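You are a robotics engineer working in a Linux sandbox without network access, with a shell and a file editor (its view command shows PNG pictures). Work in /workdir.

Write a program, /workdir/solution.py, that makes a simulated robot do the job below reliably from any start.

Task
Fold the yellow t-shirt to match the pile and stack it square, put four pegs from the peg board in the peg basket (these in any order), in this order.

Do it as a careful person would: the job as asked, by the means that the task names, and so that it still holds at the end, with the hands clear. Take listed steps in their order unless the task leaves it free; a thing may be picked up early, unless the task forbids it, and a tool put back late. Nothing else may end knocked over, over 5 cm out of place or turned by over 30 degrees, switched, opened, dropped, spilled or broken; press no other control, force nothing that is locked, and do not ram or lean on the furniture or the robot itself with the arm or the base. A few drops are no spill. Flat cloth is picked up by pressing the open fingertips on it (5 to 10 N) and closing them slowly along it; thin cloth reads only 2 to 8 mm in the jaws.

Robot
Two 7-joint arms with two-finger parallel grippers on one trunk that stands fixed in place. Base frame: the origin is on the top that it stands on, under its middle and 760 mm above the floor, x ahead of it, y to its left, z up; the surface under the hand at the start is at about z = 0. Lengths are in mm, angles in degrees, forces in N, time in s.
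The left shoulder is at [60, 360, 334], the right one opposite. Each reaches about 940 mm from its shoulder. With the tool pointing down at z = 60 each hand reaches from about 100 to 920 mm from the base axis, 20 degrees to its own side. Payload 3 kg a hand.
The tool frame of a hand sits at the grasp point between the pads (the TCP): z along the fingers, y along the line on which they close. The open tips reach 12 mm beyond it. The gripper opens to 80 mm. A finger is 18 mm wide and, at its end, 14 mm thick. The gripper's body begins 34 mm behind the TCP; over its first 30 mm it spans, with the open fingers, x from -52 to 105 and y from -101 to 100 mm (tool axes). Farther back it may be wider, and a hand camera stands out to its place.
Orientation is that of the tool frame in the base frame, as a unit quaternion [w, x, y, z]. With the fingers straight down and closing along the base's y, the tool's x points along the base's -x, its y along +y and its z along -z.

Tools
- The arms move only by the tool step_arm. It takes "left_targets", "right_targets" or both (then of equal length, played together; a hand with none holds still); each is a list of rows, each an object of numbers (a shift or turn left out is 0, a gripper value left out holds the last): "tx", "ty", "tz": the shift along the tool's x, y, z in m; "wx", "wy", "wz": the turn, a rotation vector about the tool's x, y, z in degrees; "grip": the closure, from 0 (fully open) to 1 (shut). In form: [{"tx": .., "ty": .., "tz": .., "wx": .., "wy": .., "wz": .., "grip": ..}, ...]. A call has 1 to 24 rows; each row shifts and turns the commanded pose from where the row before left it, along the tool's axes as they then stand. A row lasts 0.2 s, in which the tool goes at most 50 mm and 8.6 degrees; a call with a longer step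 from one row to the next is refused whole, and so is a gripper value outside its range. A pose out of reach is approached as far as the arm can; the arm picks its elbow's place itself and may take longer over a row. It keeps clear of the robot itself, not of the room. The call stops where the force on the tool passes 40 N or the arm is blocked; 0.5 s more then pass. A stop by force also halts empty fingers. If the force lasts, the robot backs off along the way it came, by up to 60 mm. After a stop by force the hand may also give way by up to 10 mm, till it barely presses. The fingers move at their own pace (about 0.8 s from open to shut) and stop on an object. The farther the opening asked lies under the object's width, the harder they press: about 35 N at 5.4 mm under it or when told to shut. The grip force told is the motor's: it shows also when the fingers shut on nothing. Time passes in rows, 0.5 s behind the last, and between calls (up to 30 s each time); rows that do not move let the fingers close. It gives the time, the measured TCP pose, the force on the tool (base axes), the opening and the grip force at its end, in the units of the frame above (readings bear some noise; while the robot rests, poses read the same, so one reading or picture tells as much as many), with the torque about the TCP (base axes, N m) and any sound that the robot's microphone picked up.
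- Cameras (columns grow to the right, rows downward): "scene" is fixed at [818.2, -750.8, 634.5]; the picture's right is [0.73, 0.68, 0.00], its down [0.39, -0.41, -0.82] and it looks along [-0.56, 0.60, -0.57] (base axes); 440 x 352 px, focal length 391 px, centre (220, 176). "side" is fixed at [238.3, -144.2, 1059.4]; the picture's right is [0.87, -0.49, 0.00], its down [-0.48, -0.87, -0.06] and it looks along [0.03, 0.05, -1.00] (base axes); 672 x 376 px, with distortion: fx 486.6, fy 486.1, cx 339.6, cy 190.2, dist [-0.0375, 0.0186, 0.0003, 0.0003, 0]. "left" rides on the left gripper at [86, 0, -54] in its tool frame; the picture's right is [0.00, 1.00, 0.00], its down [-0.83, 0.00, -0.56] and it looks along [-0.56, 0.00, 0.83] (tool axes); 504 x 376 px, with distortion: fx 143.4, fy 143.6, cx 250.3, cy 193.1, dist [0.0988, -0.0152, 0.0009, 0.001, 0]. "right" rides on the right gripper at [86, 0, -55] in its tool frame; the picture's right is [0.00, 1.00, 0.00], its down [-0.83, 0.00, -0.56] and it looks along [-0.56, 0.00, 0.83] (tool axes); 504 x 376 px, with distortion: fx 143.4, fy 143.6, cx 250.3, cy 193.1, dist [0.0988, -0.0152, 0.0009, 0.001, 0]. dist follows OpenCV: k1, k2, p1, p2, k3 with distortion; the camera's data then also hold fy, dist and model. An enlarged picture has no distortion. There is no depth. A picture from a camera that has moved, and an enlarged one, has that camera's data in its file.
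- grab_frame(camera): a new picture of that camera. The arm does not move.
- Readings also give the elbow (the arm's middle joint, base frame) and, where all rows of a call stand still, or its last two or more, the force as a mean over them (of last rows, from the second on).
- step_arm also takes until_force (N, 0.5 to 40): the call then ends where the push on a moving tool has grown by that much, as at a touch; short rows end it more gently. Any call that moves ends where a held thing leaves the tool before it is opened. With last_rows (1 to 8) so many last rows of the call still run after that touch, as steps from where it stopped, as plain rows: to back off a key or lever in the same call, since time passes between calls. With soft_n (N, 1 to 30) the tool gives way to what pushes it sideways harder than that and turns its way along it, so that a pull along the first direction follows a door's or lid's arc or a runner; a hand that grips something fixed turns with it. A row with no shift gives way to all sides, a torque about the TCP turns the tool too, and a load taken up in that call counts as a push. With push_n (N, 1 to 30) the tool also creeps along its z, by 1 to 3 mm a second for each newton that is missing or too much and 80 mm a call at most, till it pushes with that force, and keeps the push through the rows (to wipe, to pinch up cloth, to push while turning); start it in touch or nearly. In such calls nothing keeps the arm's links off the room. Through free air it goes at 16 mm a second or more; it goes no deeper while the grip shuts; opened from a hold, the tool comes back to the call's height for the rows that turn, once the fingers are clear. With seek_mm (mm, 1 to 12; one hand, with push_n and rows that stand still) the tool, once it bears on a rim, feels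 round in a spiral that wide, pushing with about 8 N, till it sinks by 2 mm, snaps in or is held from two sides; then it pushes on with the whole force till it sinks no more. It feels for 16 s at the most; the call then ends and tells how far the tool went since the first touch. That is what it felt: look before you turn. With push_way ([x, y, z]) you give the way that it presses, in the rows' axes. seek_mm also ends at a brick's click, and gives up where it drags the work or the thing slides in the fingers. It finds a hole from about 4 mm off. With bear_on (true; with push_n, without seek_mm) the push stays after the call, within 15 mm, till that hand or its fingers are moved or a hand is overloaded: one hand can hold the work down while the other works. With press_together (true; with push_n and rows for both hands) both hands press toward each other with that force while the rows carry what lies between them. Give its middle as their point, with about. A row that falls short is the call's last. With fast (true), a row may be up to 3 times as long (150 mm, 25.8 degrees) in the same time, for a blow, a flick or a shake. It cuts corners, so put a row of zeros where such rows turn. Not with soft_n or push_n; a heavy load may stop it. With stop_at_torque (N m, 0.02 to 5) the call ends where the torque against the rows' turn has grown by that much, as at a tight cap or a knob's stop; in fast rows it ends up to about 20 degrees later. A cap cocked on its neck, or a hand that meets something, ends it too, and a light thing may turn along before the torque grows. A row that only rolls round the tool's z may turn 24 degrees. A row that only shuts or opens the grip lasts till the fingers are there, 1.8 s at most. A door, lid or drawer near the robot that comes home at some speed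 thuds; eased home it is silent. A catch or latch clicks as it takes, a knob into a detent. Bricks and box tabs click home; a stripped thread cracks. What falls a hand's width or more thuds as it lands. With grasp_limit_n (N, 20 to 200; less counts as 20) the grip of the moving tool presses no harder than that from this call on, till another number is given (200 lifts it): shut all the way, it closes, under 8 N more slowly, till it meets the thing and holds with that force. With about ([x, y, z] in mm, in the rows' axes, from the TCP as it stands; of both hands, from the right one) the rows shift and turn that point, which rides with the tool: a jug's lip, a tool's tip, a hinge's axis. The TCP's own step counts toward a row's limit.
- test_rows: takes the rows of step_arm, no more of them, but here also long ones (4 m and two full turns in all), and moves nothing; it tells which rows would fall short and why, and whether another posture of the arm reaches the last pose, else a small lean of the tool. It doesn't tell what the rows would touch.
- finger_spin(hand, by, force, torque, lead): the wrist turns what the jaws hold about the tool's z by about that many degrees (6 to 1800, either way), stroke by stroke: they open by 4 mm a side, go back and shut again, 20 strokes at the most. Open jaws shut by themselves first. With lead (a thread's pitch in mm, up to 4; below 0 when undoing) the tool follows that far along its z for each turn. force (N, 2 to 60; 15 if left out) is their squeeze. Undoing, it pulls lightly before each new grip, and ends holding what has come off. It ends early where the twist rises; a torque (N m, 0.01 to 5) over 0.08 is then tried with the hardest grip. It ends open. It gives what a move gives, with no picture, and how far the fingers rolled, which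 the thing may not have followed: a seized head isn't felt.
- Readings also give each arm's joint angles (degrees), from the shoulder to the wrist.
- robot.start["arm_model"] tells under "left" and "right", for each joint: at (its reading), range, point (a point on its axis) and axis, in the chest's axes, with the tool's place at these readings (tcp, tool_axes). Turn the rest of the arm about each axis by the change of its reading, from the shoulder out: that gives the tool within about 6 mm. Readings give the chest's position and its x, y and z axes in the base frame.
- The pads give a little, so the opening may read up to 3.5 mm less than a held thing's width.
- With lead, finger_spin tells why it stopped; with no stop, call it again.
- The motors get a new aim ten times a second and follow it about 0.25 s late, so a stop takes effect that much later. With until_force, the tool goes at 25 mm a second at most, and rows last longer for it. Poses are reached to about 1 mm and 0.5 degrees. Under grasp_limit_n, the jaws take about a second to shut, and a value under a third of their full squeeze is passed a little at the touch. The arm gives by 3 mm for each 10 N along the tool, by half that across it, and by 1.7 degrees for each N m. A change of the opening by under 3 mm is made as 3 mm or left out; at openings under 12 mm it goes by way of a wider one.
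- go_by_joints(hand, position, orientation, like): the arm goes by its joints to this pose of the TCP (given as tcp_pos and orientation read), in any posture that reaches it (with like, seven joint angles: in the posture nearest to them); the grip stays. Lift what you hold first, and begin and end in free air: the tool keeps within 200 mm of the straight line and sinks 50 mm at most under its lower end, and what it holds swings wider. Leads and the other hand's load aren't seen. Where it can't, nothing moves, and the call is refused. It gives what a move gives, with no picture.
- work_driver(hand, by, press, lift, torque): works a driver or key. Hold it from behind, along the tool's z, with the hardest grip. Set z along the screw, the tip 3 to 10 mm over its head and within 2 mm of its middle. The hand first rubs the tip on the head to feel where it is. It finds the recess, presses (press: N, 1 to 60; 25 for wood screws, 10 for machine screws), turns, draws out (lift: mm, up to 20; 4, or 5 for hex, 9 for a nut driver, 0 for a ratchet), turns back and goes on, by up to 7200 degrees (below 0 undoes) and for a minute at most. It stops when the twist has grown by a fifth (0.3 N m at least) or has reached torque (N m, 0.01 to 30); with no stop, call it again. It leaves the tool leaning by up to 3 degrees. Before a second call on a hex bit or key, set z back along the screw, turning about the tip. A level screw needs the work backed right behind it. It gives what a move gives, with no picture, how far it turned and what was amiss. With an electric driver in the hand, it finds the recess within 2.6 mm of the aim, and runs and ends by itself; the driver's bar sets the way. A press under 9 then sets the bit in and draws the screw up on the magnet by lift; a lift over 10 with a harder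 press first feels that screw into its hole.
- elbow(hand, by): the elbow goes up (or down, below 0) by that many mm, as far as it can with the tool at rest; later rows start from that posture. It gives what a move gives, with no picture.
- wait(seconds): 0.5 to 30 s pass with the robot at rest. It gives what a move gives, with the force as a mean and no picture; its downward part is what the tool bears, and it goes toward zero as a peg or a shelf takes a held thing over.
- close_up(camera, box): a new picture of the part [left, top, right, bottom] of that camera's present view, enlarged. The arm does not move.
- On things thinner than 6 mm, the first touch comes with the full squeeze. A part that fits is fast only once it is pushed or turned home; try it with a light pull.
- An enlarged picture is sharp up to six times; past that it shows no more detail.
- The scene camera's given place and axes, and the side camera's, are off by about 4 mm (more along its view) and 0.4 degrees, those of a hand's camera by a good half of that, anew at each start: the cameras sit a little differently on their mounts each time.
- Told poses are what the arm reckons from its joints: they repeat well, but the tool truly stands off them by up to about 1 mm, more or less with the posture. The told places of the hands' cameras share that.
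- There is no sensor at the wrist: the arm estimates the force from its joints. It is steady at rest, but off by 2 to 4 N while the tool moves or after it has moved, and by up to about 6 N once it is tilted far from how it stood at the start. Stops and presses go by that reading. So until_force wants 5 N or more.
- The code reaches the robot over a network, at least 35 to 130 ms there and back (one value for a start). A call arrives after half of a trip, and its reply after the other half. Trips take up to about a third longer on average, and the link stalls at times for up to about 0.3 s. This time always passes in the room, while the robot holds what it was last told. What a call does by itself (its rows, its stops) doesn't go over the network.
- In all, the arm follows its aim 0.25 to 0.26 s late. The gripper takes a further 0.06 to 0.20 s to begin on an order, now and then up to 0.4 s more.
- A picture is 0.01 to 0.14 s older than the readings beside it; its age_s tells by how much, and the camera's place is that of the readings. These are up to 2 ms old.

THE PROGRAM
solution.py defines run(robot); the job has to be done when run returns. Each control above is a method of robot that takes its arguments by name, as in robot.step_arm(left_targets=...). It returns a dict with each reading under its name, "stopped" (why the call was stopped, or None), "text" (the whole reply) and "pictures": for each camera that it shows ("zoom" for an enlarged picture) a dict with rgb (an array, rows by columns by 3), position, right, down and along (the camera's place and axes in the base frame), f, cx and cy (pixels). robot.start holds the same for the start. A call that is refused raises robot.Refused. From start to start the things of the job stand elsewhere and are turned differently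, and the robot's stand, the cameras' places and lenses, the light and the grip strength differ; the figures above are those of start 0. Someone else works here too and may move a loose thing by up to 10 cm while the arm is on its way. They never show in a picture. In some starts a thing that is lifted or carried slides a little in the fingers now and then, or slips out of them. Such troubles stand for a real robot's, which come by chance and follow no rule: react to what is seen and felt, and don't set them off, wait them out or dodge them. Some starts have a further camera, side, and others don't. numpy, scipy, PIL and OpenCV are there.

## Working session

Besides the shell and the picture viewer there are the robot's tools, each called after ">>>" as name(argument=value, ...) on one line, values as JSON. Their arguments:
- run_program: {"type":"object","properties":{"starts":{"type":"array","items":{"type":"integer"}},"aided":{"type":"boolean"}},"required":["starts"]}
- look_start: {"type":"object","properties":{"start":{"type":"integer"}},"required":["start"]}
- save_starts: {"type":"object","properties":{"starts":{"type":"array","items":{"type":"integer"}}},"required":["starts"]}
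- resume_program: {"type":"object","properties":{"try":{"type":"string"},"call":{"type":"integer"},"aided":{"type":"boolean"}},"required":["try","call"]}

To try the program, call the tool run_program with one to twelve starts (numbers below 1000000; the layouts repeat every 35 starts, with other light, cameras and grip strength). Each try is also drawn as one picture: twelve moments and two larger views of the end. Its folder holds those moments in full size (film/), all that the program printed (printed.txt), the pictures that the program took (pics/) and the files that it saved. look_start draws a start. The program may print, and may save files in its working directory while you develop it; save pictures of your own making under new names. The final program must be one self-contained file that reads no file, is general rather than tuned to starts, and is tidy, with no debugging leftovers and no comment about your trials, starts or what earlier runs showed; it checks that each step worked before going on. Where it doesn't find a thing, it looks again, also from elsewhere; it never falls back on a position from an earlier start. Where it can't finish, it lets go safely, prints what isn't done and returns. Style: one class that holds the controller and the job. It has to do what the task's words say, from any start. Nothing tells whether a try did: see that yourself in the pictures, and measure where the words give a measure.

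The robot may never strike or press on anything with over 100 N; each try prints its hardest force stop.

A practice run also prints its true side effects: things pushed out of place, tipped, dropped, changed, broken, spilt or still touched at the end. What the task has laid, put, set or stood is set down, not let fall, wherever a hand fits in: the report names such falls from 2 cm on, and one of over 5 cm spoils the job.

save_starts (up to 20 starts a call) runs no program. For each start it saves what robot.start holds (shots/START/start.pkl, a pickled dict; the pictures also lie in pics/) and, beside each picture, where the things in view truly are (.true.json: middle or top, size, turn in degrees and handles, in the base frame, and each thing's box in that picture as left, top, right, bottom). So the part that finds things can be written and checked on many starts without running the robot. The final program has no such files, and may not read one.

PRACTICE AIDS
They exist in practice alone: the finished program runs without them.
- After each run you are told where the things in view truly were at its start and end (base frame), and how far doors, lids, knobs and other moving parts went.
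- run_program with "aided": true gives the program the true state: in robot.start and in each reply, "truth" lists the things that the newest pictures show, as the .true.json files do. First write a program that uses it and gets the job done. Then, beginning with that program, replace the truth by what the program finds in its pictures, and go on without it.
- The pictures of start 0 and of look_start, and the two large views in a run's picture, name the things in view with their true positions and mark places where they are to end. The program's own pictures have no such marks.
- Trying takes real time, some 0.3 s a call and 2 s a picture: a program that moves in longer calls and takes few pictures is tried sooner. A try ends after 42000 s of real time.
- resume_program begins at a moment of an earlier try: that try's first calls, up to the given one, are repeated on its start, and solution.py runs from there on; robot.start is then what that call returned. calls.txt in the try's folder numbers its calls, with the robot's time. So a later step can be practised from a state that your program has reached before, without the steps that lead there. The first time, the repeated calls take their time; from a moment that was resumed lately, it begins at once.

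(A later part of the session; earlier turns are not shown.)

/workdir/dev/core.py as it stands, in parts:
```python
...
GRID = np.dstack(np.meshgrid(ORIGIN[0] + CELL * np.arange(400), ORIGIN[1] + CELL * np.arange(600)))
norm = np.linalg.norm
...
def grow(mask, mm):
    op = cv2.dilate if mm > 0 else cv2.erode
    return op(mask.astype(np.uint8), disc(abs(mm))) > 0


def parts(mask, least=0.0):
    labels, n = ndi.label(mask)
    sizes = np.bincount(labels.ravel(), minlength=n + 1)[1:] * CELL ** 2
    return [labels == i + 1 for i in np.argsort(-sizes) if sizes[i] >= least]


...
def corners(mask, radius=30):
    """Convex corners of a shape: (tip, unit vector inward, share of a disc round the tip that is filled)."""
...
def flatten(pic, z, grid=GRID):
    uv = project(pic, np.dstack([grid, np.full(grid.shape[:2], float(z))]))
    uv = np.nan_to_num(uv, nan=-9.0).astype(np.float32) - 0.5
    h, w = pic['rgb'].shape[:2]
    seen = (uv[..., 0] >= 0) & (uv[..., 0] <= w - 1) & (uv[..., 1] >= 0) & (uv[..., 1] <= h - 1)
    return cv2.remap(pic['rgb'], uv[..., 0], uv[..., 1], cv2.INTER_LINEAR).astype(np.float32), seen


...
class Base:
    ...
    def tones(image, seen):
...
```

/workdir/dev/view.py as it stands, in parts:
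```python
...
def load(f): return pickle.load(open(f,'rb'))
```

```bash
cd /workdir; cat dev/e5.py; cat dev/dbg.py
```

```text
class Job(Debug, Base):
    def park(s, h): return dict(pos=[360, SIDE[h]*400, 340], yaw=-SIDE[h]*80, grip=0.5)
    def view(s, h, x=340, y=None, z=560): return dict(pos=[x, (s.mid if y is None else y)-SIDE[h]*10, z], yaw=-SIDE[h]*90, lean=(0, SIDE[h]*15), grip=0.5)
    def area(s, x0=60, x1=660, w=310, y=None): return [[x, (s.mid if y is None else y)+d, 0] for x in (x0, x1) for d in (-w, w)]
    def clear(s, **goals):
        up = {h: dict(pos=at(s.tcp(h), max(s.tcp(h)[2], 150))) for h in HANDS}
        out = {h: dict(pos=[np.clip(s.tcp(h)[0], 250, 500), SIDE[h]*max(SIDE[h]*s.tcp(h)[1], 170), max(s.tcp(h)[2], 250)]) for h in HANDS}
        legs = [dict(up, speed=300)] if min(s.tcp(h)[2] for h in HANDS) < 140 else []
        if s.tcp('left')[1]-s.tcp('right')[1] < 150: legs.append(out)
        s.travel(*legs, goals)
    def survey(s):
        s.mid = -10; s.things = np.zeros(GRID.shape[:2], bool)
        s.clear(left=s.view('left'), right=s.park('right'))
        pic = s.photo('left', s.area(w=480)); im, seen = flatten(pic, 5); warm, blue, hue = s.tones(im, seen)
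        warm = grow(grow(warm, 2), -2)
        ps = parts(grow(grow(warm, -8), 8), 3000)
        heap = min(ps, key=lambda m: norm(GRID[m].mean(0)-[360, 0]))
        heap = ndi.binary_fill_holes(warm & grow(heap, 20))
        rest = np.any(parts((warm | blue) & ~heap, 400), 0)
        lane = rest & (abs(GRID[..., 1]) < 100) & (GRID[..., 0] > 480)
        s.edge = np.median(GRID[lane][:, 0])
        s.things = ndi.binary_fill_holes(rest & (GRID[..., 0] < s.edge-12) & (GRID[..., 0] > 150))
        ys = GRID[s.things & (GRID[..., 0] > 350)][:, 1]; s.lo, s.hi = ys[ys < 0].max(), ys[ys > 0].min(); s.mid = (s.lo+s.hi)/2
        s.room = ndi.distance_transform_edt(~s.things)*CELL
        s.note('edge', s.edge, 'lane', s.lo, s.hi); s.keep('survey', pic, im, heap | s.things)
    def look(s, name, z=6):
        if norm(s.tcp('left')-s.view('left')['pos']) > 60: s.clear(left=s.view('left'), right=s.park('right'))
        pic = s.photo('left', s.area()); im, seen = flatten(pic, z); warm, blue, hue = s.tones(im, seen)
        m = warm & ~grow(s.things, 4) & (GRID[..., 0] < s.edge-7)
        m = ndi.binary_fill_holes(parts(grow(grow(m, -4), 4))[0]); s.last = (name, pic, im, m)
        s.red = (grow(m, -6) & (hue < 0.3)).sum()*CELL**2
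        return m
    def pinch(s, spots, z=24, gap=36):
        """spots: {hand: (point, yaw)}"""
        aims = {}
        for h, (p, yaw) in spots.items():
            across = heading(yaw); lean = s.reach_lean(h, at(p, 0)) @ across
            if sample(s.room, p-across*70) < 35: lean = min(lean, -8)
            elif sample(s.room, p+across*40) < 25: lean = max(lean, 9)
            aims[h] = dict(yaw=yaw, lean=across*lean, grip=1-gap/80)
        s.travel({h: dict(a, pos=at(spots[h][0], 140)) for h, a in aims.items()})
        s.go(dict({h: dict(pos=at(spots[h][0], z+26)) for h in aims}, speed=250), dict({h: dict(pos=at(spots[h][0], z)) for h in aims}, speed=80))
        g = 1-gap/80
        steps = (g, g, g+(1-g)*.35, g+(1-g)*.7, 1.0) if s.var % 2 else (g, g, g, 1.0)
        s.play({h: [(*s.pose[h], v) for v in steps] for h in aims}, push_n=7)
    def held(s, h): return s.reading[h+'_gripper_width'] > 1.0
    def line(s, c, a, d, z, lean=None, **more):
        return dict({h: dict(pos=at(np.array(c, float)+SIDE[h]*heading(a)*d/2, z), yaw=a-90-SIDE[h]*90, lean=lean) for h in HANDS}, **more)
    def span(s):
        p, q = s.tcp('left')[:2], s.tcp('right')[:2]
        return (p+q)/2, wrap(angle(p-q), 90), norm(p-q)
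    def hoist(s, p, q, C, z, a1=90, gap=36):
        a = wrap(angle(p-q), 90)
        s.pinch(dict(left=(p, a-180), right=(q, a)), gap=gap)
        c, a, d = s.span(); C = np.array(C, float)
        s.go(s.line(c, a, d, 120, speed=300), *[s.line(c+(C-c)*t*t, a+(a1-a)*t, d, 120+(z-120)*t, speed=400) for t in (1/3, 2/3, 1)])
        if not all(map(s.held, HANDS)): raise Trouble('missed')
    def stretch(s, most=560):
        c, a, d = s.span()
        s.go(s.line(c, a, most, s.tcp('left')[2], speed=25), until_force=6)
        d = s.span()[2]; s.note('taut', d); return d
    def let_go(s, gap=36):
        s.go({h: dict(grip=1-gap/80) for h in HANDS})
    def order(s, p, q):
        if abs(p[1]-q[1]) < 0.3*norm(p-q):
            near, far = sorted((p, q), key=lambda v: v[0])
            return (near, far) if p[1]+q[1] > 0 else (far, near)
        return (p, q) if p[1] > q[1] else (q, p)
    def spread(s, p, q):
        s.hoist(*s.order(p, q), (240, s.mid/2), 480)
        d = s.stretch()-20
        x0 = np.interp(d, [300, 490], [150, 200]); z0 = np.interp(d, [300, 490], [430, 340]); x1 = s.edge-45
        z1 = np.interp(d, [300, 360], [35, 70])
        s.go(s.line((x0, s.mid/2), 90, d, z0+40, speed=250), s.line((x0+15, s.mid/2), 90, d, z0, speed=250),
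             s.line((x1-50, s.mid), 90, d, z1+60, speed=280), s.line((x1, s.mid), 90, min(d, s.hi-s.lo-30), z1, speed=200))
        s.ends = [s.tcp(h)[:2] for h in HANDS]; s.let_go()
    def lay_by_hem(s, p, q):
        s.hoist(p, q, (s.edge-40, s.mid), 480, gap=30)
        d = s.stretch(340)-10; s.snap('hang')
        x1 = s.edge-430
        far, low = [(70, 390), (20, 430), (110, 380)][s.var % 3]
        s.go(s.line((s.edge+far, s.mid), 90, d, 470, speed=250), s.line((s.edge+far-15, s.mid), 90, d, low, speed=200),
             s.line((x1+60, s.mid*0.6), 90, d, 95, speed=250), s.line((x1+12, s.mid*0.5), 90, d, 26, speed=150))
        s.ends = [s.tcp(h)[:2] for h in HANDS]; s.let_go(30)
    def turn(s, p, q):
        s.hoist(p, q, (380, s.mid-100), 480, a1=0, gap=30)
        d = s.span()[2]
        s.go(s.line((380, s.mid-110), 0, d, 290, speed=300), s.line((380, s.mid+40), 0, d, 85, speed=250), s.line((380, s.mid+90), 0, d, 28, speed=200))
        s.ends = [s.tcp(h)[:2] for h in HANDS]; s.let_go(30)
    def grasps(s, m):
        out = []
        for tip, u, f in corners(m):
            g = tip+u*16
            if sample(s.room, g) > 22 and 135 < g[0] < s.edge-16: out.append((g, f))
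        return out
    def choose(s, m):
        G = s.grasps(m)
        if s.ends is None:
            return max(((a[0], b[0]) for a in G for b in G), key=lambda t: norm(t[0]-t[1]))
        ends = [min(G, key=lambda g: norm(g[0]-e)+150*g[1])[0] for e in s.ends]
        n = heading(angle(s.ends[0]-s.ends[1])+90)
        tip = max(G, key=lambda g: abs((g[0]-s.ends[0]) @ n)-150*g[1])[0]
        ends.sort(key=lambda e: norm(e-tip))
        return tip, ends[0] if norm(ends[0]-tip) > 170 else ends[1]
    def hem(s, m):
        t = s.thing('yellow'); oc = np.array(t['own_corners']); C = corners(m)
        hits = [min(C, key=lambda c: norm(c[0]-p[:2])) for p in oc[:2]]
        if all(norm(c[0]-p[:2]) < 32 and abs(p[2]) < 30 for c, p in zip(hits, oc)) and norm(oc[0]-oc[1]) > 200:
            return [c[0]+c[1]*17 for c in hits]
    def flat(s, m):
        t = s.thing('yellow'); oc = np.array(t['own_corners'])[:, :2]; n = np.array(t['neck'][:2]); o = oc[:2].mean(0)
        s.note('flat?', norm(oc[0]-oc[1]), norm(oc[2]-oc[3]), norm(n-o), 'area', m.sum()*4, 'red', s.red)
        return norm(oc[0]-oc[1]) > 270 and norm(n-o) > 350 and abs(angle(n-o)) < 20
    def recover(s):
        for h in HANDS:
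            if s.held(h) and s.reading[h+'_gripper_width'] < 15 and s.tcp(h)[2] > 100:
                o = OTHER[h]
                if not (s.held(o) and s.reading[o+'_gripper_width'] < 15): s.go({o: s.park(o)}, {h: dict(pos=[300, s.mid, 400], yaw=-SIDE[h]*90)}, {h: dict(pos=[470, s.mid, 60]), 'speed': 250})
                else:
                    c, a, d = s.span(); s.go(s.line((380, s.mid), 90, min(d, 300), 300), s.line((450, s.mid), 90, min(d, 300), 70, speed=250))
                break
        s.let_go(); s.ends = None
    def open_out(s):
        s.ends = None; last = None
        for k in range(7):
            if s.reading['time_s'] > 105: break
            try:
                m = s.look('c%d' % k); hem = s.hem(m); s.note('red', s.red)
                if last == 'hem' and s.flat(m) and s.red < 500:
                    s.keep(*s.last); return m
                pair = hem or s.choose(m); s.keep(*s.last, marks=pair, ends=s.ends, last=last)
                if hem and last == 'hem' and s.red >= 500: last = 'turn'; s.turn(*s.order(*hem))
                elif hem and last == 'turn': last = 'hem'; s.lay_by_hem(*sorted(hem, key=lambda p: p[0]))
                elif hem: last = 'hem'; s.lay_by_hem(*s.order(*hem))
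                else: last = 'spread'; s.spread(*pair)
            except Trouble as e:
                s.note('TROUBLE', str(e)); last = None; s.recover()
        m = s.look('end'); s.keep(*s.last, ends=s.ends, last=last)
        return m if last == 'hem' and s.flat(m) else None
    def flip(s, spots, goals, gap=30, z=24, low=32):
        s.pinch(spots, gap=gap, z=z)
        P = {h: s.tcp(h)[:2] for h in spots}; legs = []
        for t in np.radians([25, 55, 90, 125, 155, 180]):
            legs.append(dict({h: dict(pos=at(P[h]+(goals[h]-P[h])*(1-np.cos(t))/2, 18+(low-18)*t/np.pi+0.40*norm(goals[h]-P[h])*np.sin(t))) for h in spots}, speed=180))
        s.go(*legs); s.let_go(gap)
    def fold(s, m):
        t = s.thing('yellow'); oc = np.array(t['own_corners'])[:, :2]; n = np.array(t['neck'][:2])
        o = oc[:2].mean(0); a = angle(n-o); ev, eu = heading(a), heading(a+90); f = 95
        for near in HANDS:
            sd = SIDE[near]; far = OTHER[near]; ring = outline(m); U, V = (ring-o) @ eu*sd, (ring-o) @ ev
            hem = ring[np.argmax(U-V)]+ev*12-eu*sd*13
            tip = ring[np.argmax(np.where(V > 230, U, 0))]; P = GRID[m]; tip = tip+unit(P[norm(P-tip, axis=1) < 45].mean(0)-tip)*18
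            spots = {near: (hem, a-sd*90), far: (tip, a+sd*90)}
            goals = {h: p-2*((p-o) @ eu*sd-f)*eu*sd for h, (p, _) in spots.items()}
            s.keep(*s.last, marks=[hem, tip, *goals.values()])
            s.flip(spots, goals); m = s.look('side', 10)
        c, a, L, W = rectangle(m, a); ev, eu = heading(a), heading(a+90); s.note('strip', c, a, L, W)
        ring = outline(m); U, V = (ring-c) @ eu, (ring-c) @ ev
        spots = {h: (ring[np.argmax(SIDE[h]*U-V)]+ev*13-eu*SIDE[h]*16, a-SIDE[h]*90) for h in HANDS}
        line = c+ev*(L/2-229)
        goals = {h: line+ev*((line-spots[h][0]) @ ev)+eu*SIDE[h]*(W/2-16) for h in HANDS}
        s.keep(*s.last, marks=[p for p, _ in spots.values()]+list(goals.values()))
        s.flip(spots, goals, gap=36, z=28, low=45)
        pile = s.pile()
        m = s.look('packet', 18); c, a, L, W = rectangle(m, a); ev, eu = heading(a), heading(a+90); s.note('packet', c, a, L, W)
        inset = [14, 24][s.var//2 % 2]
        spots = {h: (c-ev*(L/2-inset)+eu*SIDE[h]*(W/2-20), a-SIDE[h]*90) for h in HANDS}
        s.keep(*s.last, marks=[p for p, _ in spots.values()])
        s.pinch(spots, z=36, gap=2*inset+18)
        c, a, d = s.span(); C, A, PL, PW = pile; e = heading(A); far = C+e*(PL/2-inset); near = far-e*(L+10); top = 52
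        zz = top+L+20; tilt = -e*np.interp(norm(near+heading(A+90)*d/2-SHOULDER['left']), [150, 300], [40, 0])
        s.go(s.line(c+ev*50, a, d, 130, speed=200), s.line(c+ev*120, a, d, zz, speed=200), s.line((near+e*100+c+ev*120)/2, (a+A+90)/2, d, zz+25, speed=250), s.line(near+e*80, A+90, d, zz+25, tilt*.6, speed=250), s.line(near, A+90, d, zz+10, tilt, speed=150))
        s.snap('carry')
        s.go(s.line(near+e*12, A+90, d, zz-22, tilt, speed=150), s.line(far-e*90, A+90, d, top+125, tilt*.3, speed=150), s.line(far-e*25, A+90, d, top+65, speed=150), s.line(far, A+90, d, top+30, speed=100))
        s.let_go(40); s.pile('stack')
    def pile(s, name='pile'):
        s.clear(left=s.view('left', 380, 300, 480), right=s.park('right'))
        pic = s.photo('left', s.area(160, 600, 200, 330)); im, seen = flatten(pic, 48 if name == 'pile' else 68); warm, blue, hue = s.tones(im, seen)
        m = ndi.binary_fill_holes(parts(grow(grow(blue if name == 'pile' else warm & (hue > .62), -4), 4))[0]); r = rectangle(m, 5, 40); t = s.thing('folded blue')
        s.note(name, *r, t); s.keep(name, pic, im, m)
        if name == 'stack': s.snap('stack')
        return (np.array(t['centre'][:2]), t['yaw']-90, 229, 189) if t else r
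    def run(s):
        s.var = int(abs(s.robot.start['left_tcp_pos'][0])+abs(s.robot.start['left_tcp_pos'][2])) % 12; s.note('var', s.var)
        s.survey()
        m = s.open_out()
        if m is not None: s.fold(m)
def run(robot):
    j = Job(robot)
    try: j.run()
    except Exception:
        import traceback; j.note(traceback.format_exc()); print('crash')
import time, pickle
class Debug:
    t0 = time.time(); k = 0; truth = None; known = None
    def note(s, *a):
        r = s.reading
        f = lambda v: ' '.join('%.0f' % x for x in v)
        with open('log.txt', 'a') as o:
            if a[0] == 'step':
                goals = a[-1]
                print('[%4.0f|%5.1f]' % (time.time()-s.t0, r['time_s']), *a[1:-1], *['%s %s (%s) F %s w%.1f g%.0f j%d/%d' % (h[0].upper(), f(r[h+'_tcp_pos']), f(np.array(goals[h])-r[h+'_tcp_pos']), f(r[h+'_ft_force']), r[h+'_gripper_width'], r[h+'_grip_force'], *r[h+'_joint angles'][1:3]) for h in goals], file=o)
                std = tuple(k+':' for k in r)
                extra = [l for l in r['text'].split('\n') if l.strip() and not l.startswith(std) and not l.startswith(('chest', 'truth', 'stops so far'))]
                if extra: print('      ', str(extra)[:500], file=o)
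                with open('joints.txt', 'a') as j: print(r['time_s'], r['left_joint angles'], r['right_joint angles'], file=j)
            else: print('   ', *[np.round(x, 1).tolist() if isinstance(x, (np.ndarray, float)) else x for x in a], file=o)
    def thing(s, name):
        for t in s.truth or []:
            if t['name'].startswith(name) and 'centre' in t: return t
    def keep(s, name, pic=None, image=None, mask=None, marks=(), lines=(), **more):
        s.k += 1; name = '%02d_%s' % (s.k, name)
        pickle.dump(dict(pic=pic, truth=s.truth, mask=None if mask is None else np.packbits(mask), marks=marks, lines=lines, time=s.reading['time_s'], edge=getattr(s, 'edge', None), things=np.packbits(s.things) if hasattr(s, 'things') else None, **more), open(name+'.pkl', 'wb'))
        t = s.thing('yellow')
        if t: s.note('truth', name, t['own_corners'], t['neck'], t['lies_open'], t['top_z'])
        if image is None:
            cv2.imwrite(name+'.jpg', pic['rgb'][:, :, ::-1]); return
        im = np.ascontiguousarray(np.clip(image, 0, 255).astype(np.uint8)[:, :, ::-1])
        px = lambda p: tuple(int(round(v)) for v in (np.array(p[:2])-ORIGIN)/CELL)
        if mask is not None: cv2.drawContours(im, cv2.findContours(mask.astype(np.uint8), 0, 1)[0], -1, (255, 0, 255), 1)
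        for l in lines: cv2.polylines(im, [np.array([px(p) for p in l])], True, (255, 255, 0), 1)
        if t:
            for p, c in zip(t['own_corners']+[t['neck']], [(0,0,255),(0,0,255),(0,255,0),(0,255,0),(255,255,255)]): cv2.circle(im, px(p), 3, c, -1)
        for p in marks: cv2.drawMarker(im, px(p), (255, 0, 0), 0, 12, 2)
        ys = GRID[mask][:, 1] if mask is not None and mask.any() else np.zeros(1)
        top = int(np.clip((1200-600-ys.mean())/2-160, 0, 280))
        cv2.imwrite(name+'.jpg', im[::-1][top:top+320, 50:360])
    def snap(s, name, cam='scene'):
        r = s.robot.grab_frame(camera=cam); s.truth = r.get('truth'); s.keep(name, r['pictures'][cam])
```

```bash
cd /workdir; cat dev/fake.py; cat tmp/dry5.py; cat dev/kin.py; cat mo.py
```

```text
"""dry run: kinematic fake robot, checks row limits, reach and rough clearance"""
import sys, os, pickle, numpy as np, traceback
sys.path.insert(0,'/workdir/dev'); import kin
from scipy.spatial.transform import Rotation as Rot
class Refused(Exception): pass
def balls(h,q):
    p,R,pts,ax=kin.fk(h,q); B=[]
    def seg(a,b,r,tag,n=6):
        for t in np.linspace(0,1,n): B.append((*(a+(b-a)*t),r,tag))
    seg(pts[0]-[0,0,300],pts[0],75,0); seg(pts[0]-ax[1]*60,pts[0]+ax[1]*60,62,0,3)
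    seg(pts[0],pts[3],62,1); seg(pts[3],pts[4],55,2); seg(pts[4],p-R[:,2]*210,48,3,3); seg(p-R[:,2]*270,p-R[:,2]*120,47,3,4)
    seg(p+R@[-10,-68,-70],p+R@[-10,68,-70],38,4); seg(p+R@[50,0,-70],p+R@[78,0,-62],27,4,2)
    return np.array(B)
def where():
    return '>'.join(f.name for f in traceback.extract_stack() if f.name not in ('<module>','go','play','step_arm','where','check','run','travel'))
class Fake:
    Refused=Refused
    def __init__(s, start, pics=None):
        s.start=pickle.load(open(f'/workdir/shots/{start}/start.pkl','rb')); s.r=dict(s.start); s.pics=pics; s.q={h:np.array(s.r[h+'_joint angles']) for h in ('left','right')}; s.said=set()
    def check(s):
        A,B=balls('left',s.q['left']),balls('right',s.q['right']); out=[]
        D=np.linalg.norm(A[:,None,:3]-B[None,:,:3],axis=2)-A[:,None,3]-B[None,:,3]; i,j=np.unravel_index(D.argmin(),D.shape)
        out.append((D.min(),'arms L%d R%d'%(A[i,4],B[j,4])))
        for n,X in (('L',A),('R',B)):
            out.append(((np.hypot(X[:,0],X[:,1])-X[:,3]-25).min(),n+' pole'))
            a,b=X[X[:,4]<=1],X[X[:,4]>=3]; out.append(((np.linalg.norm(a[:,None,:3]-b[None,:,:3],axis=2)-a[:,None,3]-b[None,:,3]).min(),n+' self'))
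        return min(out)
    def step_arm(s, **k):
        r=dict(s.r); S={}; worst=(1e9,); bad=None
        for h in ('left','right'):
            if k.get(h+'_targets'):
                w,x,y,z=r[h+'_orientation']; S[h]=[np.array(r[h+'_tcp_pos']),Rot.from_quat([x,y,z,w]).as_matrix()]; n=len(k[h+'_targets']); assert n<=24
        for i in range(n):
            for h in S:
                row=k[h+'_targets'][i]; p,R=S[h]
                t=np.array([row.get(a,0) for a in ('tx','ty','tz')])*1000; w=np.array([row.get(a,0) for a in ('wx','wy','wz')]); m=3 if k.get('fast') else 1
                assert np.linalg.norm(t)<=50*m and np.linalg.norm(w)<=8.6*m,(t,w)
                assert not (k.get('fast') and 'push_n' in k)
                p=p+R@t; R=R@Rot.from_rotvec(w,degrees=True).as_matrix(); q=s.q[h].copy(); q[0]+=q[2]*.3*np.cos(np.radians(q[1])); q[2]*=.7; s.q[h],e=kin.ik(h,p,R,q,margin=1); S[h]=[p,R]
                if e>3 and (not bad or e>bad[0]): bad=(e.round(),h,p.round(),s.q[h].round())
                if 'grip' in row: r[h+'_gripper_width']=max(4,80*(1-row['grip'])); r[h+'_grip_force']=33*(row['grip']>.9)
            c=s.check()
            if c[0]<worst[0]: worst=(*c,[S[h][0].round() for h in S])
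            if 'until_force' in k and len(S)==2 and np.linalg.norm(S['left'][0]-S['right'][0])>getattr(s,'taut',1e9): r['stopped']='as was asked'; break
        else: r['stopped']=None
        if bad: print('REACH',where(),*bad)
        if worst[0]<25: print('CLOSE',where(),round(worst[0]),*worst[1:])
        for h,(p,R) in S.items():
            if 'push_n' in k: p=np.r_[p[:2],15]
            x,y,z,w=Rot.from_matrix(R).as_quat(); r[h+'_tcp_pos']=p; r[h+'_orientation']=[w,x,y,z]; r[h+'_joint angles']=s.q[h].round()
        r['time_s']+=n*0.2+0.65+2.5*('push_n' in k); r['text']=''; s.r=r; return r
    def go_by_joints(s,hand,position,orientation,like):
        w,x,y,z=orientation; s.q[hand],e=kin.ik(hand,np.array(position),Rot.from_quat([x,y,z,w]).as_matrix(),like); print('JOINTS',where(),hand,np.round(position),s.q[hand].round(),round(e))
        s.r=dict(s.r,**{hand+'_tcp_pos':position,hand+'_orientation':orientation,hand+'_joint angles':s.q[hand]}); return s.r
    def wait(s,seconds): s.r=dict(s.r,time_s=s.r['time_s']+seconds); return s.r
    def close_up(s,camera,box):
        p,t=s.pics(s,camera); return dict(pictures={'zoom':p,camera:p},truth=t)
    def grab_frame(s,camera): return s.close_up(camera,None)
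import sys,os,pickle,numpy as np,cv2
sys.path[:0]=['/workdir','/workdir/dev']; os.makedirs('/workdir/tmp/dry',exist_ok=True); os.chdir('/workdir/tmp/dry')
from fake import Fake; import solution as S; from solution import *
def poly(P):
    m=np.zeros(GRID.shape[:2],np.uint8); cv2.fillPoly(m,[np.round((np.array(P)-ORIGIN)/CELL).astype(np.int32)],1); return m>0
half=[(0,155),(260,155),(237,181),(310,236),(390,130),(420,55)]
for st,pile in ((9,((320,330),30)),(1,((432,273),-18)),(26,((330,390),-10)),(4,((432,390),25))):
    d=pickle.load(open(f'/workdir/runs/007_start{st}/01_survey.pkl','rb')); hf=pickle.load(open(f'/workdir/runs/007_start{st}/06_half.pkl','rb'))
    cur=[d]; r=Fake(st,lambda s,c:(cur[0]['pic'],cur[0]['truth'])); j=Job(r); j.var=st; j.survey(); print('==',st,j.edge,j.lo,j.hi)
    j.ends=None; m=j.look('a'); p=j.choose(m); print(p, j.thing('yellow')['own_corners']); r.taut=480; j.spread(*p); print('t',r.r['time_s'])
    if st!=1:
        cur[0]=hf; m=j.look('b'); p=j.choose(m); print(p); r.taut=300; j.spread(*p)
    j.look('c'); r.taut=290; j.lay_by_hem(np.array([250,j.mid+140]),np.array([250,j.mid-140])); print('t',r.r['time_s'])
    j.look('c'); j.turn(*j.ends); j.look('d'); j.lay_by_hem(*sorted(j.ends,key=lambda p:p[0])); j.look('e'); print('t',r.r['time_s'])
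    o=np.array([j.edge-430,j.mid/2]); m=poly([o+p for p in half]+[o+(v,-u) for v,u in half[::-1]])
    j.truth=[dict(name='yellow',centre=0,own_corners=[[*(o+p),0] for p in ((0,155),(0,-155),(310,236),(310,-236))],neck=[*(o+(410,0)),0],lies_open=1,top_z=0)]
    ms=[m&(GRID[...,1]<o[1]+95),m&(abs(GRID[...,1]-o[1])<95),m&(abs(GRID[...,1]-o[1])<95)&(GRID[...,0]>o[0]+191)]
    def look(n,z=0): j.clear(left=j.view('left'),right=j.park('right')); return ms.pop(0)
    def pl(n='p'): j.clear(left=j.view('left',380,300,480),right=j.park('right')); return np.array(pile[0],float),pile[1],229,189
    j.look=look; j.pile=pl; j.fold(m); print('t',r.r['time_s'])
import numpy as np, pickle
from scipy.spatial.transform import Rotation as Rot
from scipy.optimize import least_squares
M = pickle.load(open('/workdir/shots/0/start.pkl','rb'))['arm_model']
def down(yaw=0.0, pitch=0.0, roll=0.0):
    return Rot.from_euler('ZYX', [yaw, -pitch, roll], degrees=True).as_matrix() @ np.diag([-1.0, 1.0, -1.0])
def rod(a,t):
    K=np.array([[0,-a[2],a[1]],[a[2],0,-a[0]],[-a[1],a[0],0]]); return np.eye(3)+np.sin(t)*K+(1-np.cos(t))*K@K
def fk(h,q):
    m=M[h]; R=np.eye(3); t=np.zeros(3); pts=[]; ax=[]
    for i in range(7):
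        a=np.array(m['axis'][i]); a/=np.linalg.norm(a); p=np.array(m['point'][i]); pts.append(R@p+t+[0,0,334]); ax.append(R@a)
        Q=rod(a,np.radians(q[i]-m['at'][i])); t=t+R@(p-Q@p); R=R@Q
    return R@np.array(m['tcp'])+t+[0,0,334], R@np.array(m['tool_axes']).T, np.array(pts), np.array(ax)
def ik(h,P,R,q0=None,margin=4):
    rg=np.array(M[h]['range']); lo,hi=rg[:,0]+margin,rg[:,1]-margin
    q=np.array(M[h]['at'] if q0 is None else q0,float)
    for it in range(80):
        p,Q,pts,ax=fk(h,q); e=np.r_[(P-p)/300,Rot.from_matrix(R@Q.T).as_rotvec()]
        if np.linalg.norm(e)<2e-3: break
        J=np.vstack([np.cross(ax,p-pts).T/300,ax.T]); free=np.ones(7)
        for _ in range(3):
            Jf=J*free; d=np.degrees(Jf.T@np.linalg.solve(Jf@Jf.T+1e-3*np.eye(6),e))
            bad=((q<=lo)&(d<0))|((q>=hi)&(d>0))
            if not bad.any(): break
            free[bad]=0
        q=np.clip(q+d*min(1,15/np.abs(d).max()),lo,hi)
    return q,np.linalg.norm(e)*300
if __name__=='__main__':
    for z in (15,100,300,560):
        for pitch in (0,-20):
            print('z',z,'pitch',pitch,end=': ')
            for r in (180,210,240,270,300,330,700,750,800,850):
                u=np.array([.6,.8]); q,e=ik('right',np.r_[np.array([60,-360])+u*r,z],down(53,pitch if r<500 else -pitch))
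                print(r,'%d(%d,%d)'%(e,q[3],q[5]),end=' ')
            print()
import sys,cv2,numpy as np,os
# usage: mo.py out ncols [scale] files...
out=sys.argv[1]; n=int(sys.argv[2]); fs=sys.argv[3:]
sc=1.0
try: sc=float(fs[0]); fs=fs[1:]
except: pass
ims=[]
for f in fs:
    im=cv2.imread(f)
    if im is None: continue
    if sc!=1: im=cv2.resize(im,None,fx=sc,fy=sc,interpolation=cv2.INTER_AREA if sc<1 else cv2.INTER_CUBIC)
    cv2.putText(im,os.path.basename(f)[:-4],(4,14),0,0.5,(0,255,0),1); ims.append(im)
h=max(i.shape[0] for i in ims); w=max(i.shape[1] for i in ims)
ims=[cv2.copyMakeBorder(i,0,h-i.shape[0],0,w-i.shape[1],0) for i in ims]
while len(ims)%n: ims.append(np.zeros_like(ims[0]))
cv2.imwrite(out,np.vstack([np.hstack(ims[i:i+n]) for i in range(0,len(ims),n)]))
```

```bash
cd /workdir; ls runs/007_start9; cat dev/e4.py; cat > tmp/heap.py <<'E'
import sys,os,pickle,glob,numpy as np,cv2
sys.path[:0]=['/workdir','/workdir/dev']; os.chdir('/workdir/tmp/dry')
from fake import Fake; from solution import *
ims=[]
for f in sorted(glob.glob('/workdir/runs/007_start*/01_survey.pkl')):
    d=pickle.load(open(f,'rb')); pic=d['pic']; t=[t for t in d['truth'] if t['name'].startswith('yellow') and 'centre' in t][0]
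    im,seen=flatten(pic,6); warm,blue,hue=Base.tones(im,seen)
    ps=parts(grow(grow(warm,-8),8),3000); heap=min(ps,key=lambda m:norm(GRID[m].mean(0)-[360,0])); heap=ndi.binary_fill_holes(grow(grow(warm&grow(heap,20),-4),4))
    c=GRID[heap].mean(0); g=np.dstack(np.meshgrid(c[0]+np.arange(-200,200),c[1]-np.arange(-200,200))).astype(float)
    v=np.ascontiguousarray(flatten(pic,6,g)[0].astype(np.uint8)[:,:,::-1]); px=lambda p:(int(p[0]-c[0]+200),int(c[1]-p[1]+200))
    for k,p in enumerate(t['own_corners']+[t['neck']]): cv2.circle(v,px(p),4,[(0,0,255),(0,0,255),(0,255,0),(0,255,0),(255,255,255)][k],-1)
    for tip,u,fl in corners(heap): cv2.drawMarker(v,px(tip),(255,0,0),0,10,1); cv2.putText(v,'%.2f %d'%(fl,norm(tip-c)),px(tip),0,0.4,(255,255,0),1)
    cv2.putText(v,f.split('/')[-2],(4,14),0,.5,(0,255,0),1); ims.append(v); print(f.split('/')[-2],t['own_corners'],t['neck'],t['top_z'],c.round())
while len(ims)%4: ims.append(ims[0]*0)
cv2.imwrite('/workdir/tmp/o.jpg',np.vstack([np.hstack(ims[i:i+4]) for i in range(0,len(ims),4)]))
E
python tmp/heap.py
```

```text
01_survey.jpg
01_survey.pkl
02_trail.jpg
02_trail.pkl
03_trail.jpg
03_trail.pkl
04_hang.jpg
04_hang.pkl
05_hangL.jpg
05_hangL.pkl
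06_half.jpg
06_half.pkl
07_hang.jpg
07_hang.pkl
08_hangL.jpg
08_hangL.pkl
09_flat.jpg
09_flat.pkl
calls.txt
film
film.png
joints.txt
log.txt
pics
printed.txt
solution.py
class Job(Debug, Base):
    def park(s, h): return dict(pos=[360, SIDE[h]*400, 340], yaw=-SIDE[h]*80, pitch=-15, grip=0.5)
    def view(s, h, x=340, z=560): return dict(pos=[x, s.mid-SIDE[h]*10, z], yaw=-SIDE[h]*90, pitch=-15)
    def area(s, x0=40, x1=660, w=330): return [[x, s.mid+y, 0] for x in (x0, x1) for y in (-w, w)]
    def survey(s):
        s.mid = -10; s.things = np.zeros(GRID.shape[:2], bool)
        s.go(dict(left=s.view('left'), right=s.park('right')), settle=1)
        pic = s.photo('left', s.area(w=370)); im, seen = flatten(pic, 5); warm, blue, hue = s.tones(im, seen)
        warm = grow(grow(warm, 2), -2)
        ps = parts(grow(grow(warm, -8), 8), 3000)
        heap = min(ps, key=lambda m: np.linalg.norm(GRID[m].mean(0)-[360, 0]))
        heap = ndi.binary_fill_holes(warm & grow(heap, 20))
        rest = np.any(parts((warm | blue) & ~heap, 400), 0)
        lane = rest & (abs(GRID[..., 1]) < 100) & (GRID[..., 0] > 480)
        s.edge = np.median(GRID[lane][:, 0])
        s.things = ndi.binary_fill_holes(rest & (GRID[..., 0] < s.edge-12) & (GRID[..., 0] > 150))
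        ys = GRID[s.things][:, 1]; s.lo, s.hi = ys[ys < 0].max(), ys[ys > 0].min(); s.mid = (s.lo+s.hi)/2
        s.note('edge', s.edge, 'lane', s.lo, s.hi); s.keep('survey', pic, im, heap | s.things)
        return heap
    def see(s, h, name, **k):
        pic = s.photo(h, s.area(**k)); im, seen = flatten(pic, 6); warm, blue, hue = s.tones(im, seen)
        m = warm & ~grow(s.things, 8) & (abs(GRID[..., 0]-s.edge) > 12)
        m = ndi.binary_fill_holes(parts(grow(grow(m, -4), 4))[0]); s.last = (name, pic, im, m)
        return m
    def inward(s, m, tip, depth=17):
        P = GRID[m]; u = unit(P[np.linalg.norm(P-tip, axis=1) < 45].mean(0)-tip)
        return tip+u*depth, u
    def pinch(s, spots, z=22, extra={}):
        s.go({**{h: dict(pos=at(p, 130), yaw=y, grip=0.5) for h, (p, y) in spots.items()}, **extra},
             {**{h: dict(pos=at(p, 50)) for h, (p, y) in spots.items()}, 'speed': 300},
             {**{h: dict(pos=at(p, z)) for h, (p, y) in spots.items()}, 'speed': 100})
        s.play({h: [(*s.aim[h], g) for g in (0.5, 0.5, 0.65, 0.8, 1.0)] for h in spots}, push_n=7)
    def trail(s, h):
        o = OTHER[h]; p = s.aim[h][0]
        free = dict(grip=0.4)
        s.go({h: dict(pos=at(p, 150)), o: free, 'speed': 300},
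             {h: dict(pos=[(p[0]+230)/2, (p[1]+s.mid)/2, 380]), o: s.park(o)},
             {h: dict(pos=[230, s.mid, 590], yaw=0), 'speed': 400}, {h: {}, 'rows': 2},
             {h: dict(pos=[480, s.mid, 330], yaw=0), 'speed': 350},
             {h: dict(pos=[690, s.mid, 120], yaw=0), o: dict(s.view(o, 300, 450), pos=[280, s.mid+SIDE[o]*40, 450]), 'speed': 350}, settle=1)
        m = s.see(o, 'trail', x0=60, x1=620, w=200); P = GRID[m]
        tip = P[np.argmax(np.linalg.norm(P-[690, s.mid], axis=1))]; g, u = s.inward(m, tip)
        s.keep(*s.last, marks=[g])
        s.pinch({o: (g, float(np.clip(s.pick_yaw(o, angle(u), 0), -45, 45)))})
    def spread(s, x0, x1, z, d, zend, dend):
        P = {h: s.aim[h][0] for h in HANDS}; c = (P['left']+P['right'])/2; v = (P['left']-P['right'])[:2]
        a0, d0 = angle(v), np.linalg.norm(v); a0 = (a0+90) % 360-90; y0 = dict(s.yaw)
        def leg(c, a, d, z, t, **k):
            return dict({h: dict(pos=at(c+SIDE[h]*heading(a)*d/2, z[h] if isinstance(z, dict) else z), yaw=y0[h]+t*(-SIDE[h]*90-y0[h])) for h in HANDS}, **k)
        C = np.array([x0, s.mid])
        s.go(leg(c[:2], a0, d0, {h: max(P[h][2], 130) for h in HANDS}, 0, speed=300),
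             *[leg(c[:2]+(C-c[:2])*t, a0+(90-a0)*t, d0+(d-d0)*t, 130+(z-130)*min(1, t*1.5), t, speed=400) for t in (1/3, 2/3, 1)])
        s.go(leg(C, 90, d+150, z, 1, speed=25), until_force=6)
        d = np.linalg.norm(s.tcp('left')-s.tcp('right')); s.note('taut', d)
        s.snap('hang'); s.snap('hangL', 'left')
        d -= 12
        s.go(leg(C, 90, d, z, 1), leg(C+[(x1-x0)*0.8, 0], 90, d, zend+(z-zend)*0.2, 1, speed=300), leg(np.array([x1, s.mid]), 90, min(d, dend), zend, 1, speed=250))
        s.go({h: dict(grip=0.4) for h in HANDS})
        s.go({h: dict(pos=s.aim[h][0]+[0, 0, 150]) for h in HANDS}, dict(left=s.view('left'), right=s.park('right')), settle=1)
    def run(s):
        heap = s.survey(); P = GRID[heap]; c = P.mean(0)
        tip = P[np.argmax(np.linalg.norm(P-c, axis=1))]; g, u = s.inward(heap, tip)
        h = 'right' if g[1] < c[1] else 'left'
        s.pinch({h: (g, s.pick_yaw(h, angle(u)))}, z=25, extra={OTHER[h]: s.park(OTHER[h])})
        s.trail(h); s.trail(OTHER[h])
        d = np.linalg.norm(s.aim['left'][0]-s.aim['right'][0]); s.note('dist', d)
        s.spread(230, 500, 400, d-10, 72, 440)
        m = s.see('left', 'half'); s.keep(*s.last)
        t = s.thing('yellow'); oc = np.array(t['own_corners'])[:, :2]
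        pair = oc[2:] if int(s.robot.start['left_tcp_pos'][2]) % 3 else oc[:2]
        pair = pair[np.argsort(-pair[:, 1])]; d = np.linalg.norm(pair[0]-pair[1]); s.note('pair', pair, d)
        s.pinch({h: (s.inward(m, p)[0], s.pick_yaw(h, angle(pair[0]-pair[1]))) for h, p in zip(HANDS, pair)})
        s.spread(170, 560, 500, max(d-40, 200), 72, 440)
        m = s.see('left', 'flat'); s.keep(*s.last)
def run(robot):
    j = Job(robot)
    try: j.run()
    except Exception:
        import traceback; j.note(traceback.format_exc()); print('crash')
007_start0 [[265.0, 45.0, 2.0], [320.0, 51.0, 1.0], [372.0, -49.0, 1.0], [276.0, 128.0, 1.0]] [423.0, 26.0, 4.0] 98.0 [336.  46.]
007_start1 [[439.0, -65.0, 2.0], [384.0, -71.0, 1.0], [332.0, 29.0, 1.0], [428.0, -148.0, 1.0]] [281.0, -46.0, 4.0] 98.0 [368. -68.]
007_start10 [[392.0, 93.0, 1.0], [395.0, 41.0, 1.0], [396.0, -57.0, 1.0], [317.0, 96.0, 1.0]] [390.0, 37.0, 46.0] 97.0 [382.  51.]
007_start2 [[315.0, -55.0, 2.0], [370.0, -49.0, 1.0], [422.0, -149.0, 1.0], [326.0, 28.0, 1.0]] [473.0, -74.0, 4.0] 98.0 [387. -51.]
007_start21 [[362.0, -13.0, 1.0], [359.0, 39.0, 1.0], [358.0, 137.0, 1.0], [437.0, -16.0, 1.0]] [364.0, 43.0, 46.0] 97.0 [378.  30.]
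007_start24 [[389.0, -15.0, 2.0], [334.0, -21.0, 1.0], [282.0, 79.0, 1.0], [378.0, -98.0, 1.0]] [231.0, 4.0, 4.0] 98.0 [316. -17.]
007_start26 [[392.0, 93.0, 1.0], [395.0, 41.0, 1.0], [396.0, -57.0, 1.0], [317.0, 96.0, 1.0]] [390.0, 37.0, 46.0] 97.0 [379.  50.]
007_start31 [[312.0, -63.0, 1.0], [309.0, -11.0, 1.0], [308.0, 87.0, 1.0], [387.0, -66.0, 1.0]] [314.0, -7.0, 46.0] 97.0 [324. -21.]
007_start4 [[342.0, 43.0, 1.0], [345.0, -9.0, 1.0], [346.0, -107.0, 1.0], [267.0, 46.0, 1.0]] [340.0, -13.0, 46.0] 97.0 [326.  -3.]
007_start9 [[312.0, -13.0, 1.0], [309.0, 39.0, 1.0], [308.0, 137.0, 1.0], [387.0, -16.0, 1.0]] [314.0, 43.0, 46.0] 97.0 [321.  28.]
```

View /workdir/tmp/o.jpg

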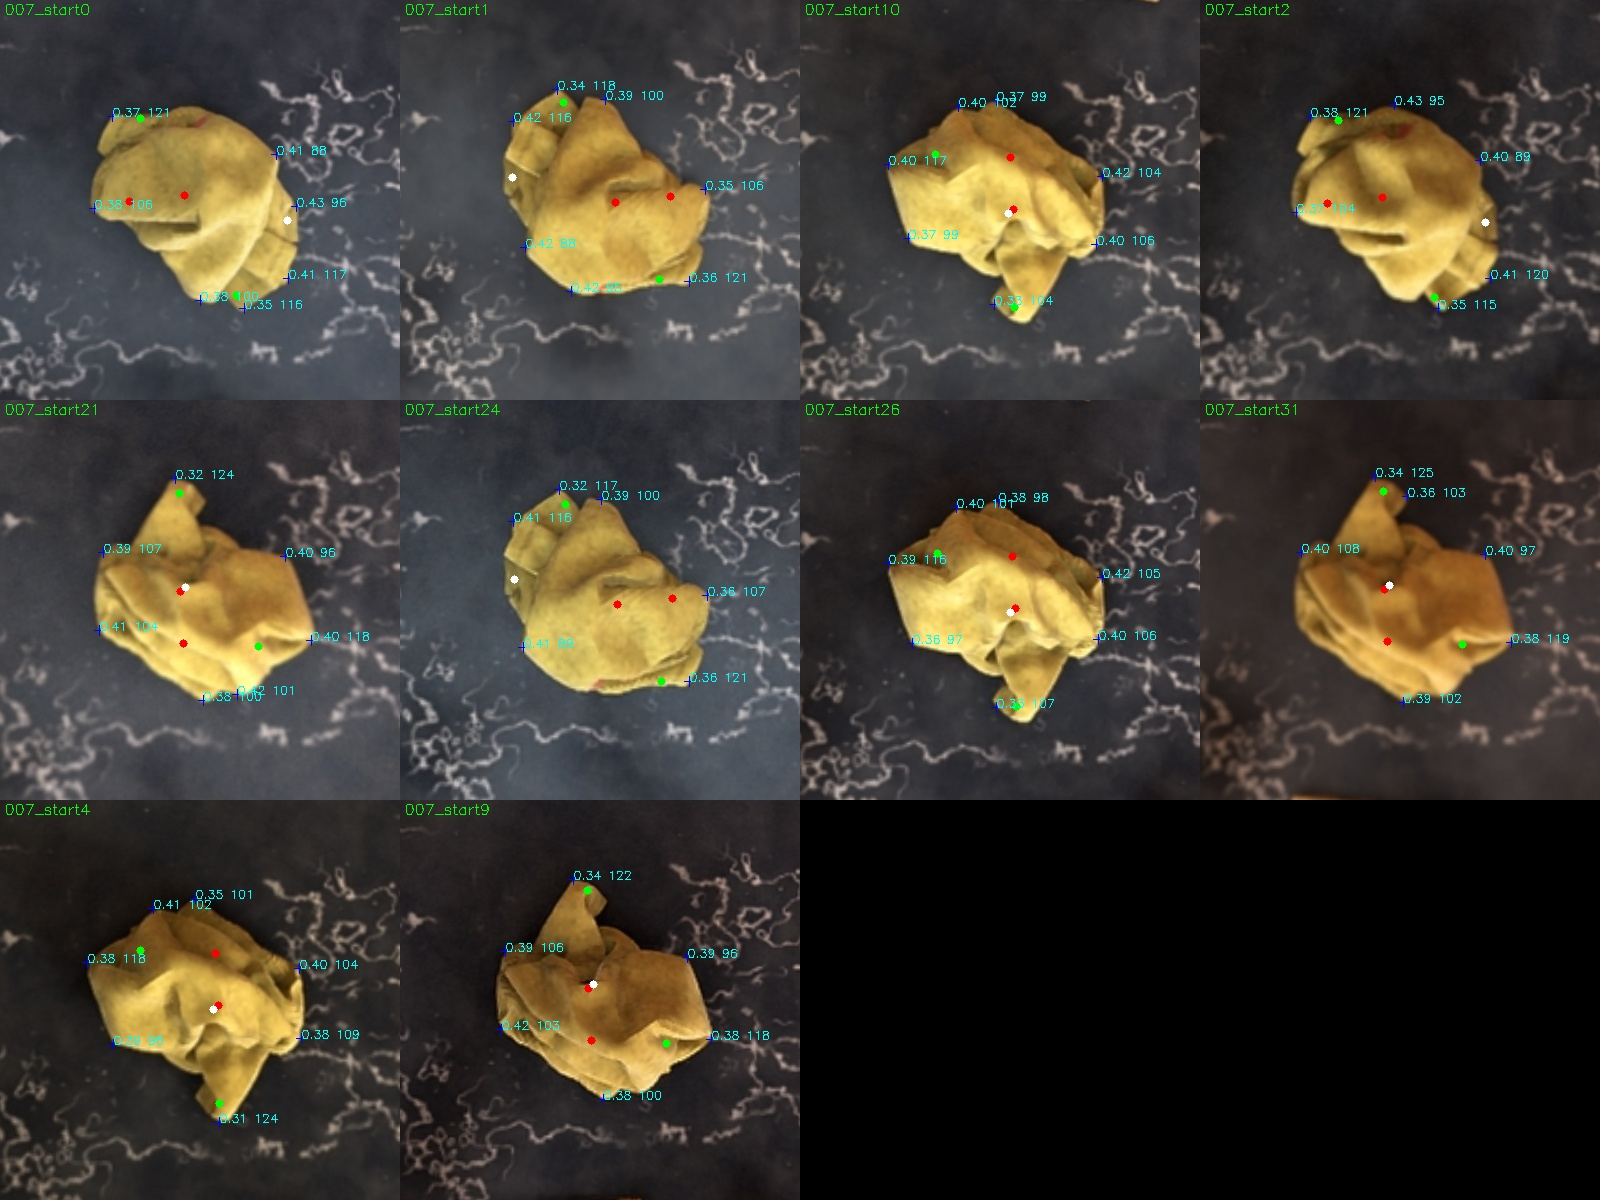

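```bash
cd /workdir; fs=""; for s in 0 1 2 4 9 10; do fs="$fs runs/007_start$s/02_trail.jpg runs/007_start$s/03_trail.jpg runs/007_start$s/06_half.jpg runs/007_start$s/09_flat.jpg"; done; python mo.py tmp/o.jpg 4 0.9 $fs; grep -h -E "truth|taut|dist" runs/007_start{0,9}/log.txt | cut -c1-220
```

```text
    truth 01_survey [[265.0, 45.0, 2.0], [320.0, 51.0, 1.0], [372.0, -49.0, 1.0], [276.0, 128.0, 1.0]] [423.0, 26.0, 4.0] 0.2 98.0
    truth 02_trail [[524.0, 115.0, 2.0], [439.0, 2.0, 2.0], [467.0, 52.0, 1.0], [686.0, 47.0, 78.0]] [558.0, 91.0, 2.0] 0.2 118.0
    truth 03_trail [[564.0, 60.0, 30.0], [596.0, 32.0, 47.0], [390.0, -4.0, 15.0], [470.0, 8.0, 1.0]] [341.0, 53.0, 11.0] 0.3 112.0
    dist 346.1
    taut 473.8
    truth hang [[249.0, -60.0, 274.0], [252.0, -133.0, 330.0], [262.0, 136.0, 243.0], [215.0, 152.0, 170.0]] [232.0, 296.0, 385.0] 0.2 404.0
    truth hangL [[249.0, -60.0, 274.0], [252.0, -133.0, 330.0], [261.0, 135.0, 243.0], [212.0, 152.0, 170.0]] [232.0, 296.0, 385.0] 0.2 404.0
    truth 06_half [[438.0, -57.0, 16.0], [489.0, -134.0, 2.0], [438.0, 126.0, 1.0], [368.0, 133.0, 1.0]] [515.0, 272.0, 6.0] 0.4 48.0
    taut 349.7
    truth hang [[438.0, -57.0, 16.0], [489.0, -134.0, 2.0], [438.0, 126.0, 1.0], [368.0, 133.0, 1.0]] [515.0, 272.0, 6.0] 0.4 48.0
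    truth hangL [[438.0, -57.0, 16.0], [489.0, -134.0, 2.0], [438.0, 126.0, 1.0], [368.0, 133.0, 1.0]] [515.0, 272.0, 6.0] 0.4 48.0
    truth 09_flat [[438.0, -57.0, 16.0], [489.0, -134.0, 2.0], [438.0, 126.0, 1.0], [368.0, 133.0, 1.0]] [515.0, 272.0, 6.0] 0.4 48.0
    truth 01_survey [[312.0, -13.0, 1.0], [309.0, 39.0, 1.0], [308.0, 137.0, 1.0], [387.0, -16.0, 1.0]] [314.0, 43.0, 46.0] 0.2 97.0
    truth 02_trail [[348.0, 78.0, 13.0], [432.0, 52.0, 23.0], [682.0, 35.0, 91.0], [448.0, -9.0, 1.0]] [657.0, -8.0, -45.0] 0.4 134.0
    truth 03_trail [[679.0, 36.0, 102.0], [499.0, -30.0, 9.0], [353.0, 26.0, 2.0], [437.0, 79.0, 14.0]] [429.0, 17.0, 4.0] 0.3 119.0
    dist 377.7
    taut 515.7
    truth hang [[231.0, -228.0, 385.0], [242.0, -22.0, 174.0], [228.0, 282.0, 286.0], [199.0, -15.0, 185.0]] [218.0, 204.0, 308.0] 0.2 403.0
    truth hangL [[231.0, -228.0, 385.0], [244.0, -22.0, 174.0], [228.0, 282.0, 286.0], [200.0, -15.0, 185.0]] [217.0, 204.0, 308.0] 0.2 403.0
    truth 06_half [[489.0, -203.0, 15.0], [389.0, -31.0, 1.0], [468.0, 283.0, 1.0], [352.0, -15.0, 1.0]] [463.0, 203.0, 7.0] 0.4 36.0
    taut 414.1
    truth hang [[170.0, -142.0, 189.0], [163.0, 149.0, 164.0], [168.0, 255.0, 496.0], [170.0, -178.0, 477.0]] [139.0, 93.0, 487.0] 0.2 514.0
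    truth hangL [[171.0, -142.0, 189.0], [164.0, 148.0, 164.0], [168.0, 255.0, 496.0], [170.0, -178.0, 477.0]] [139.0, 93.0, 487.0] 0.2 514.0
    truth 09_flat [[348.0, -148.0, 12.0], [326.0, 132.0, 2.0], [564.0, 251.0, 5.0], [540.0, -182.0, 5.0]] [523.0, 57.0, 26.0] 0.6 31.0[ WARN:0@0.094] global loadsave.cpp:275 findDecoder imread_('runs/007_start10/06_half.jpg'): can't open/read file: check file path/integrity
[ WARN:0@0.094] global loadsave.cpp:275 findDecoder imread_('runs/007_start10/09_flat.jpg'): can't open/read file: check file path/integrity
```

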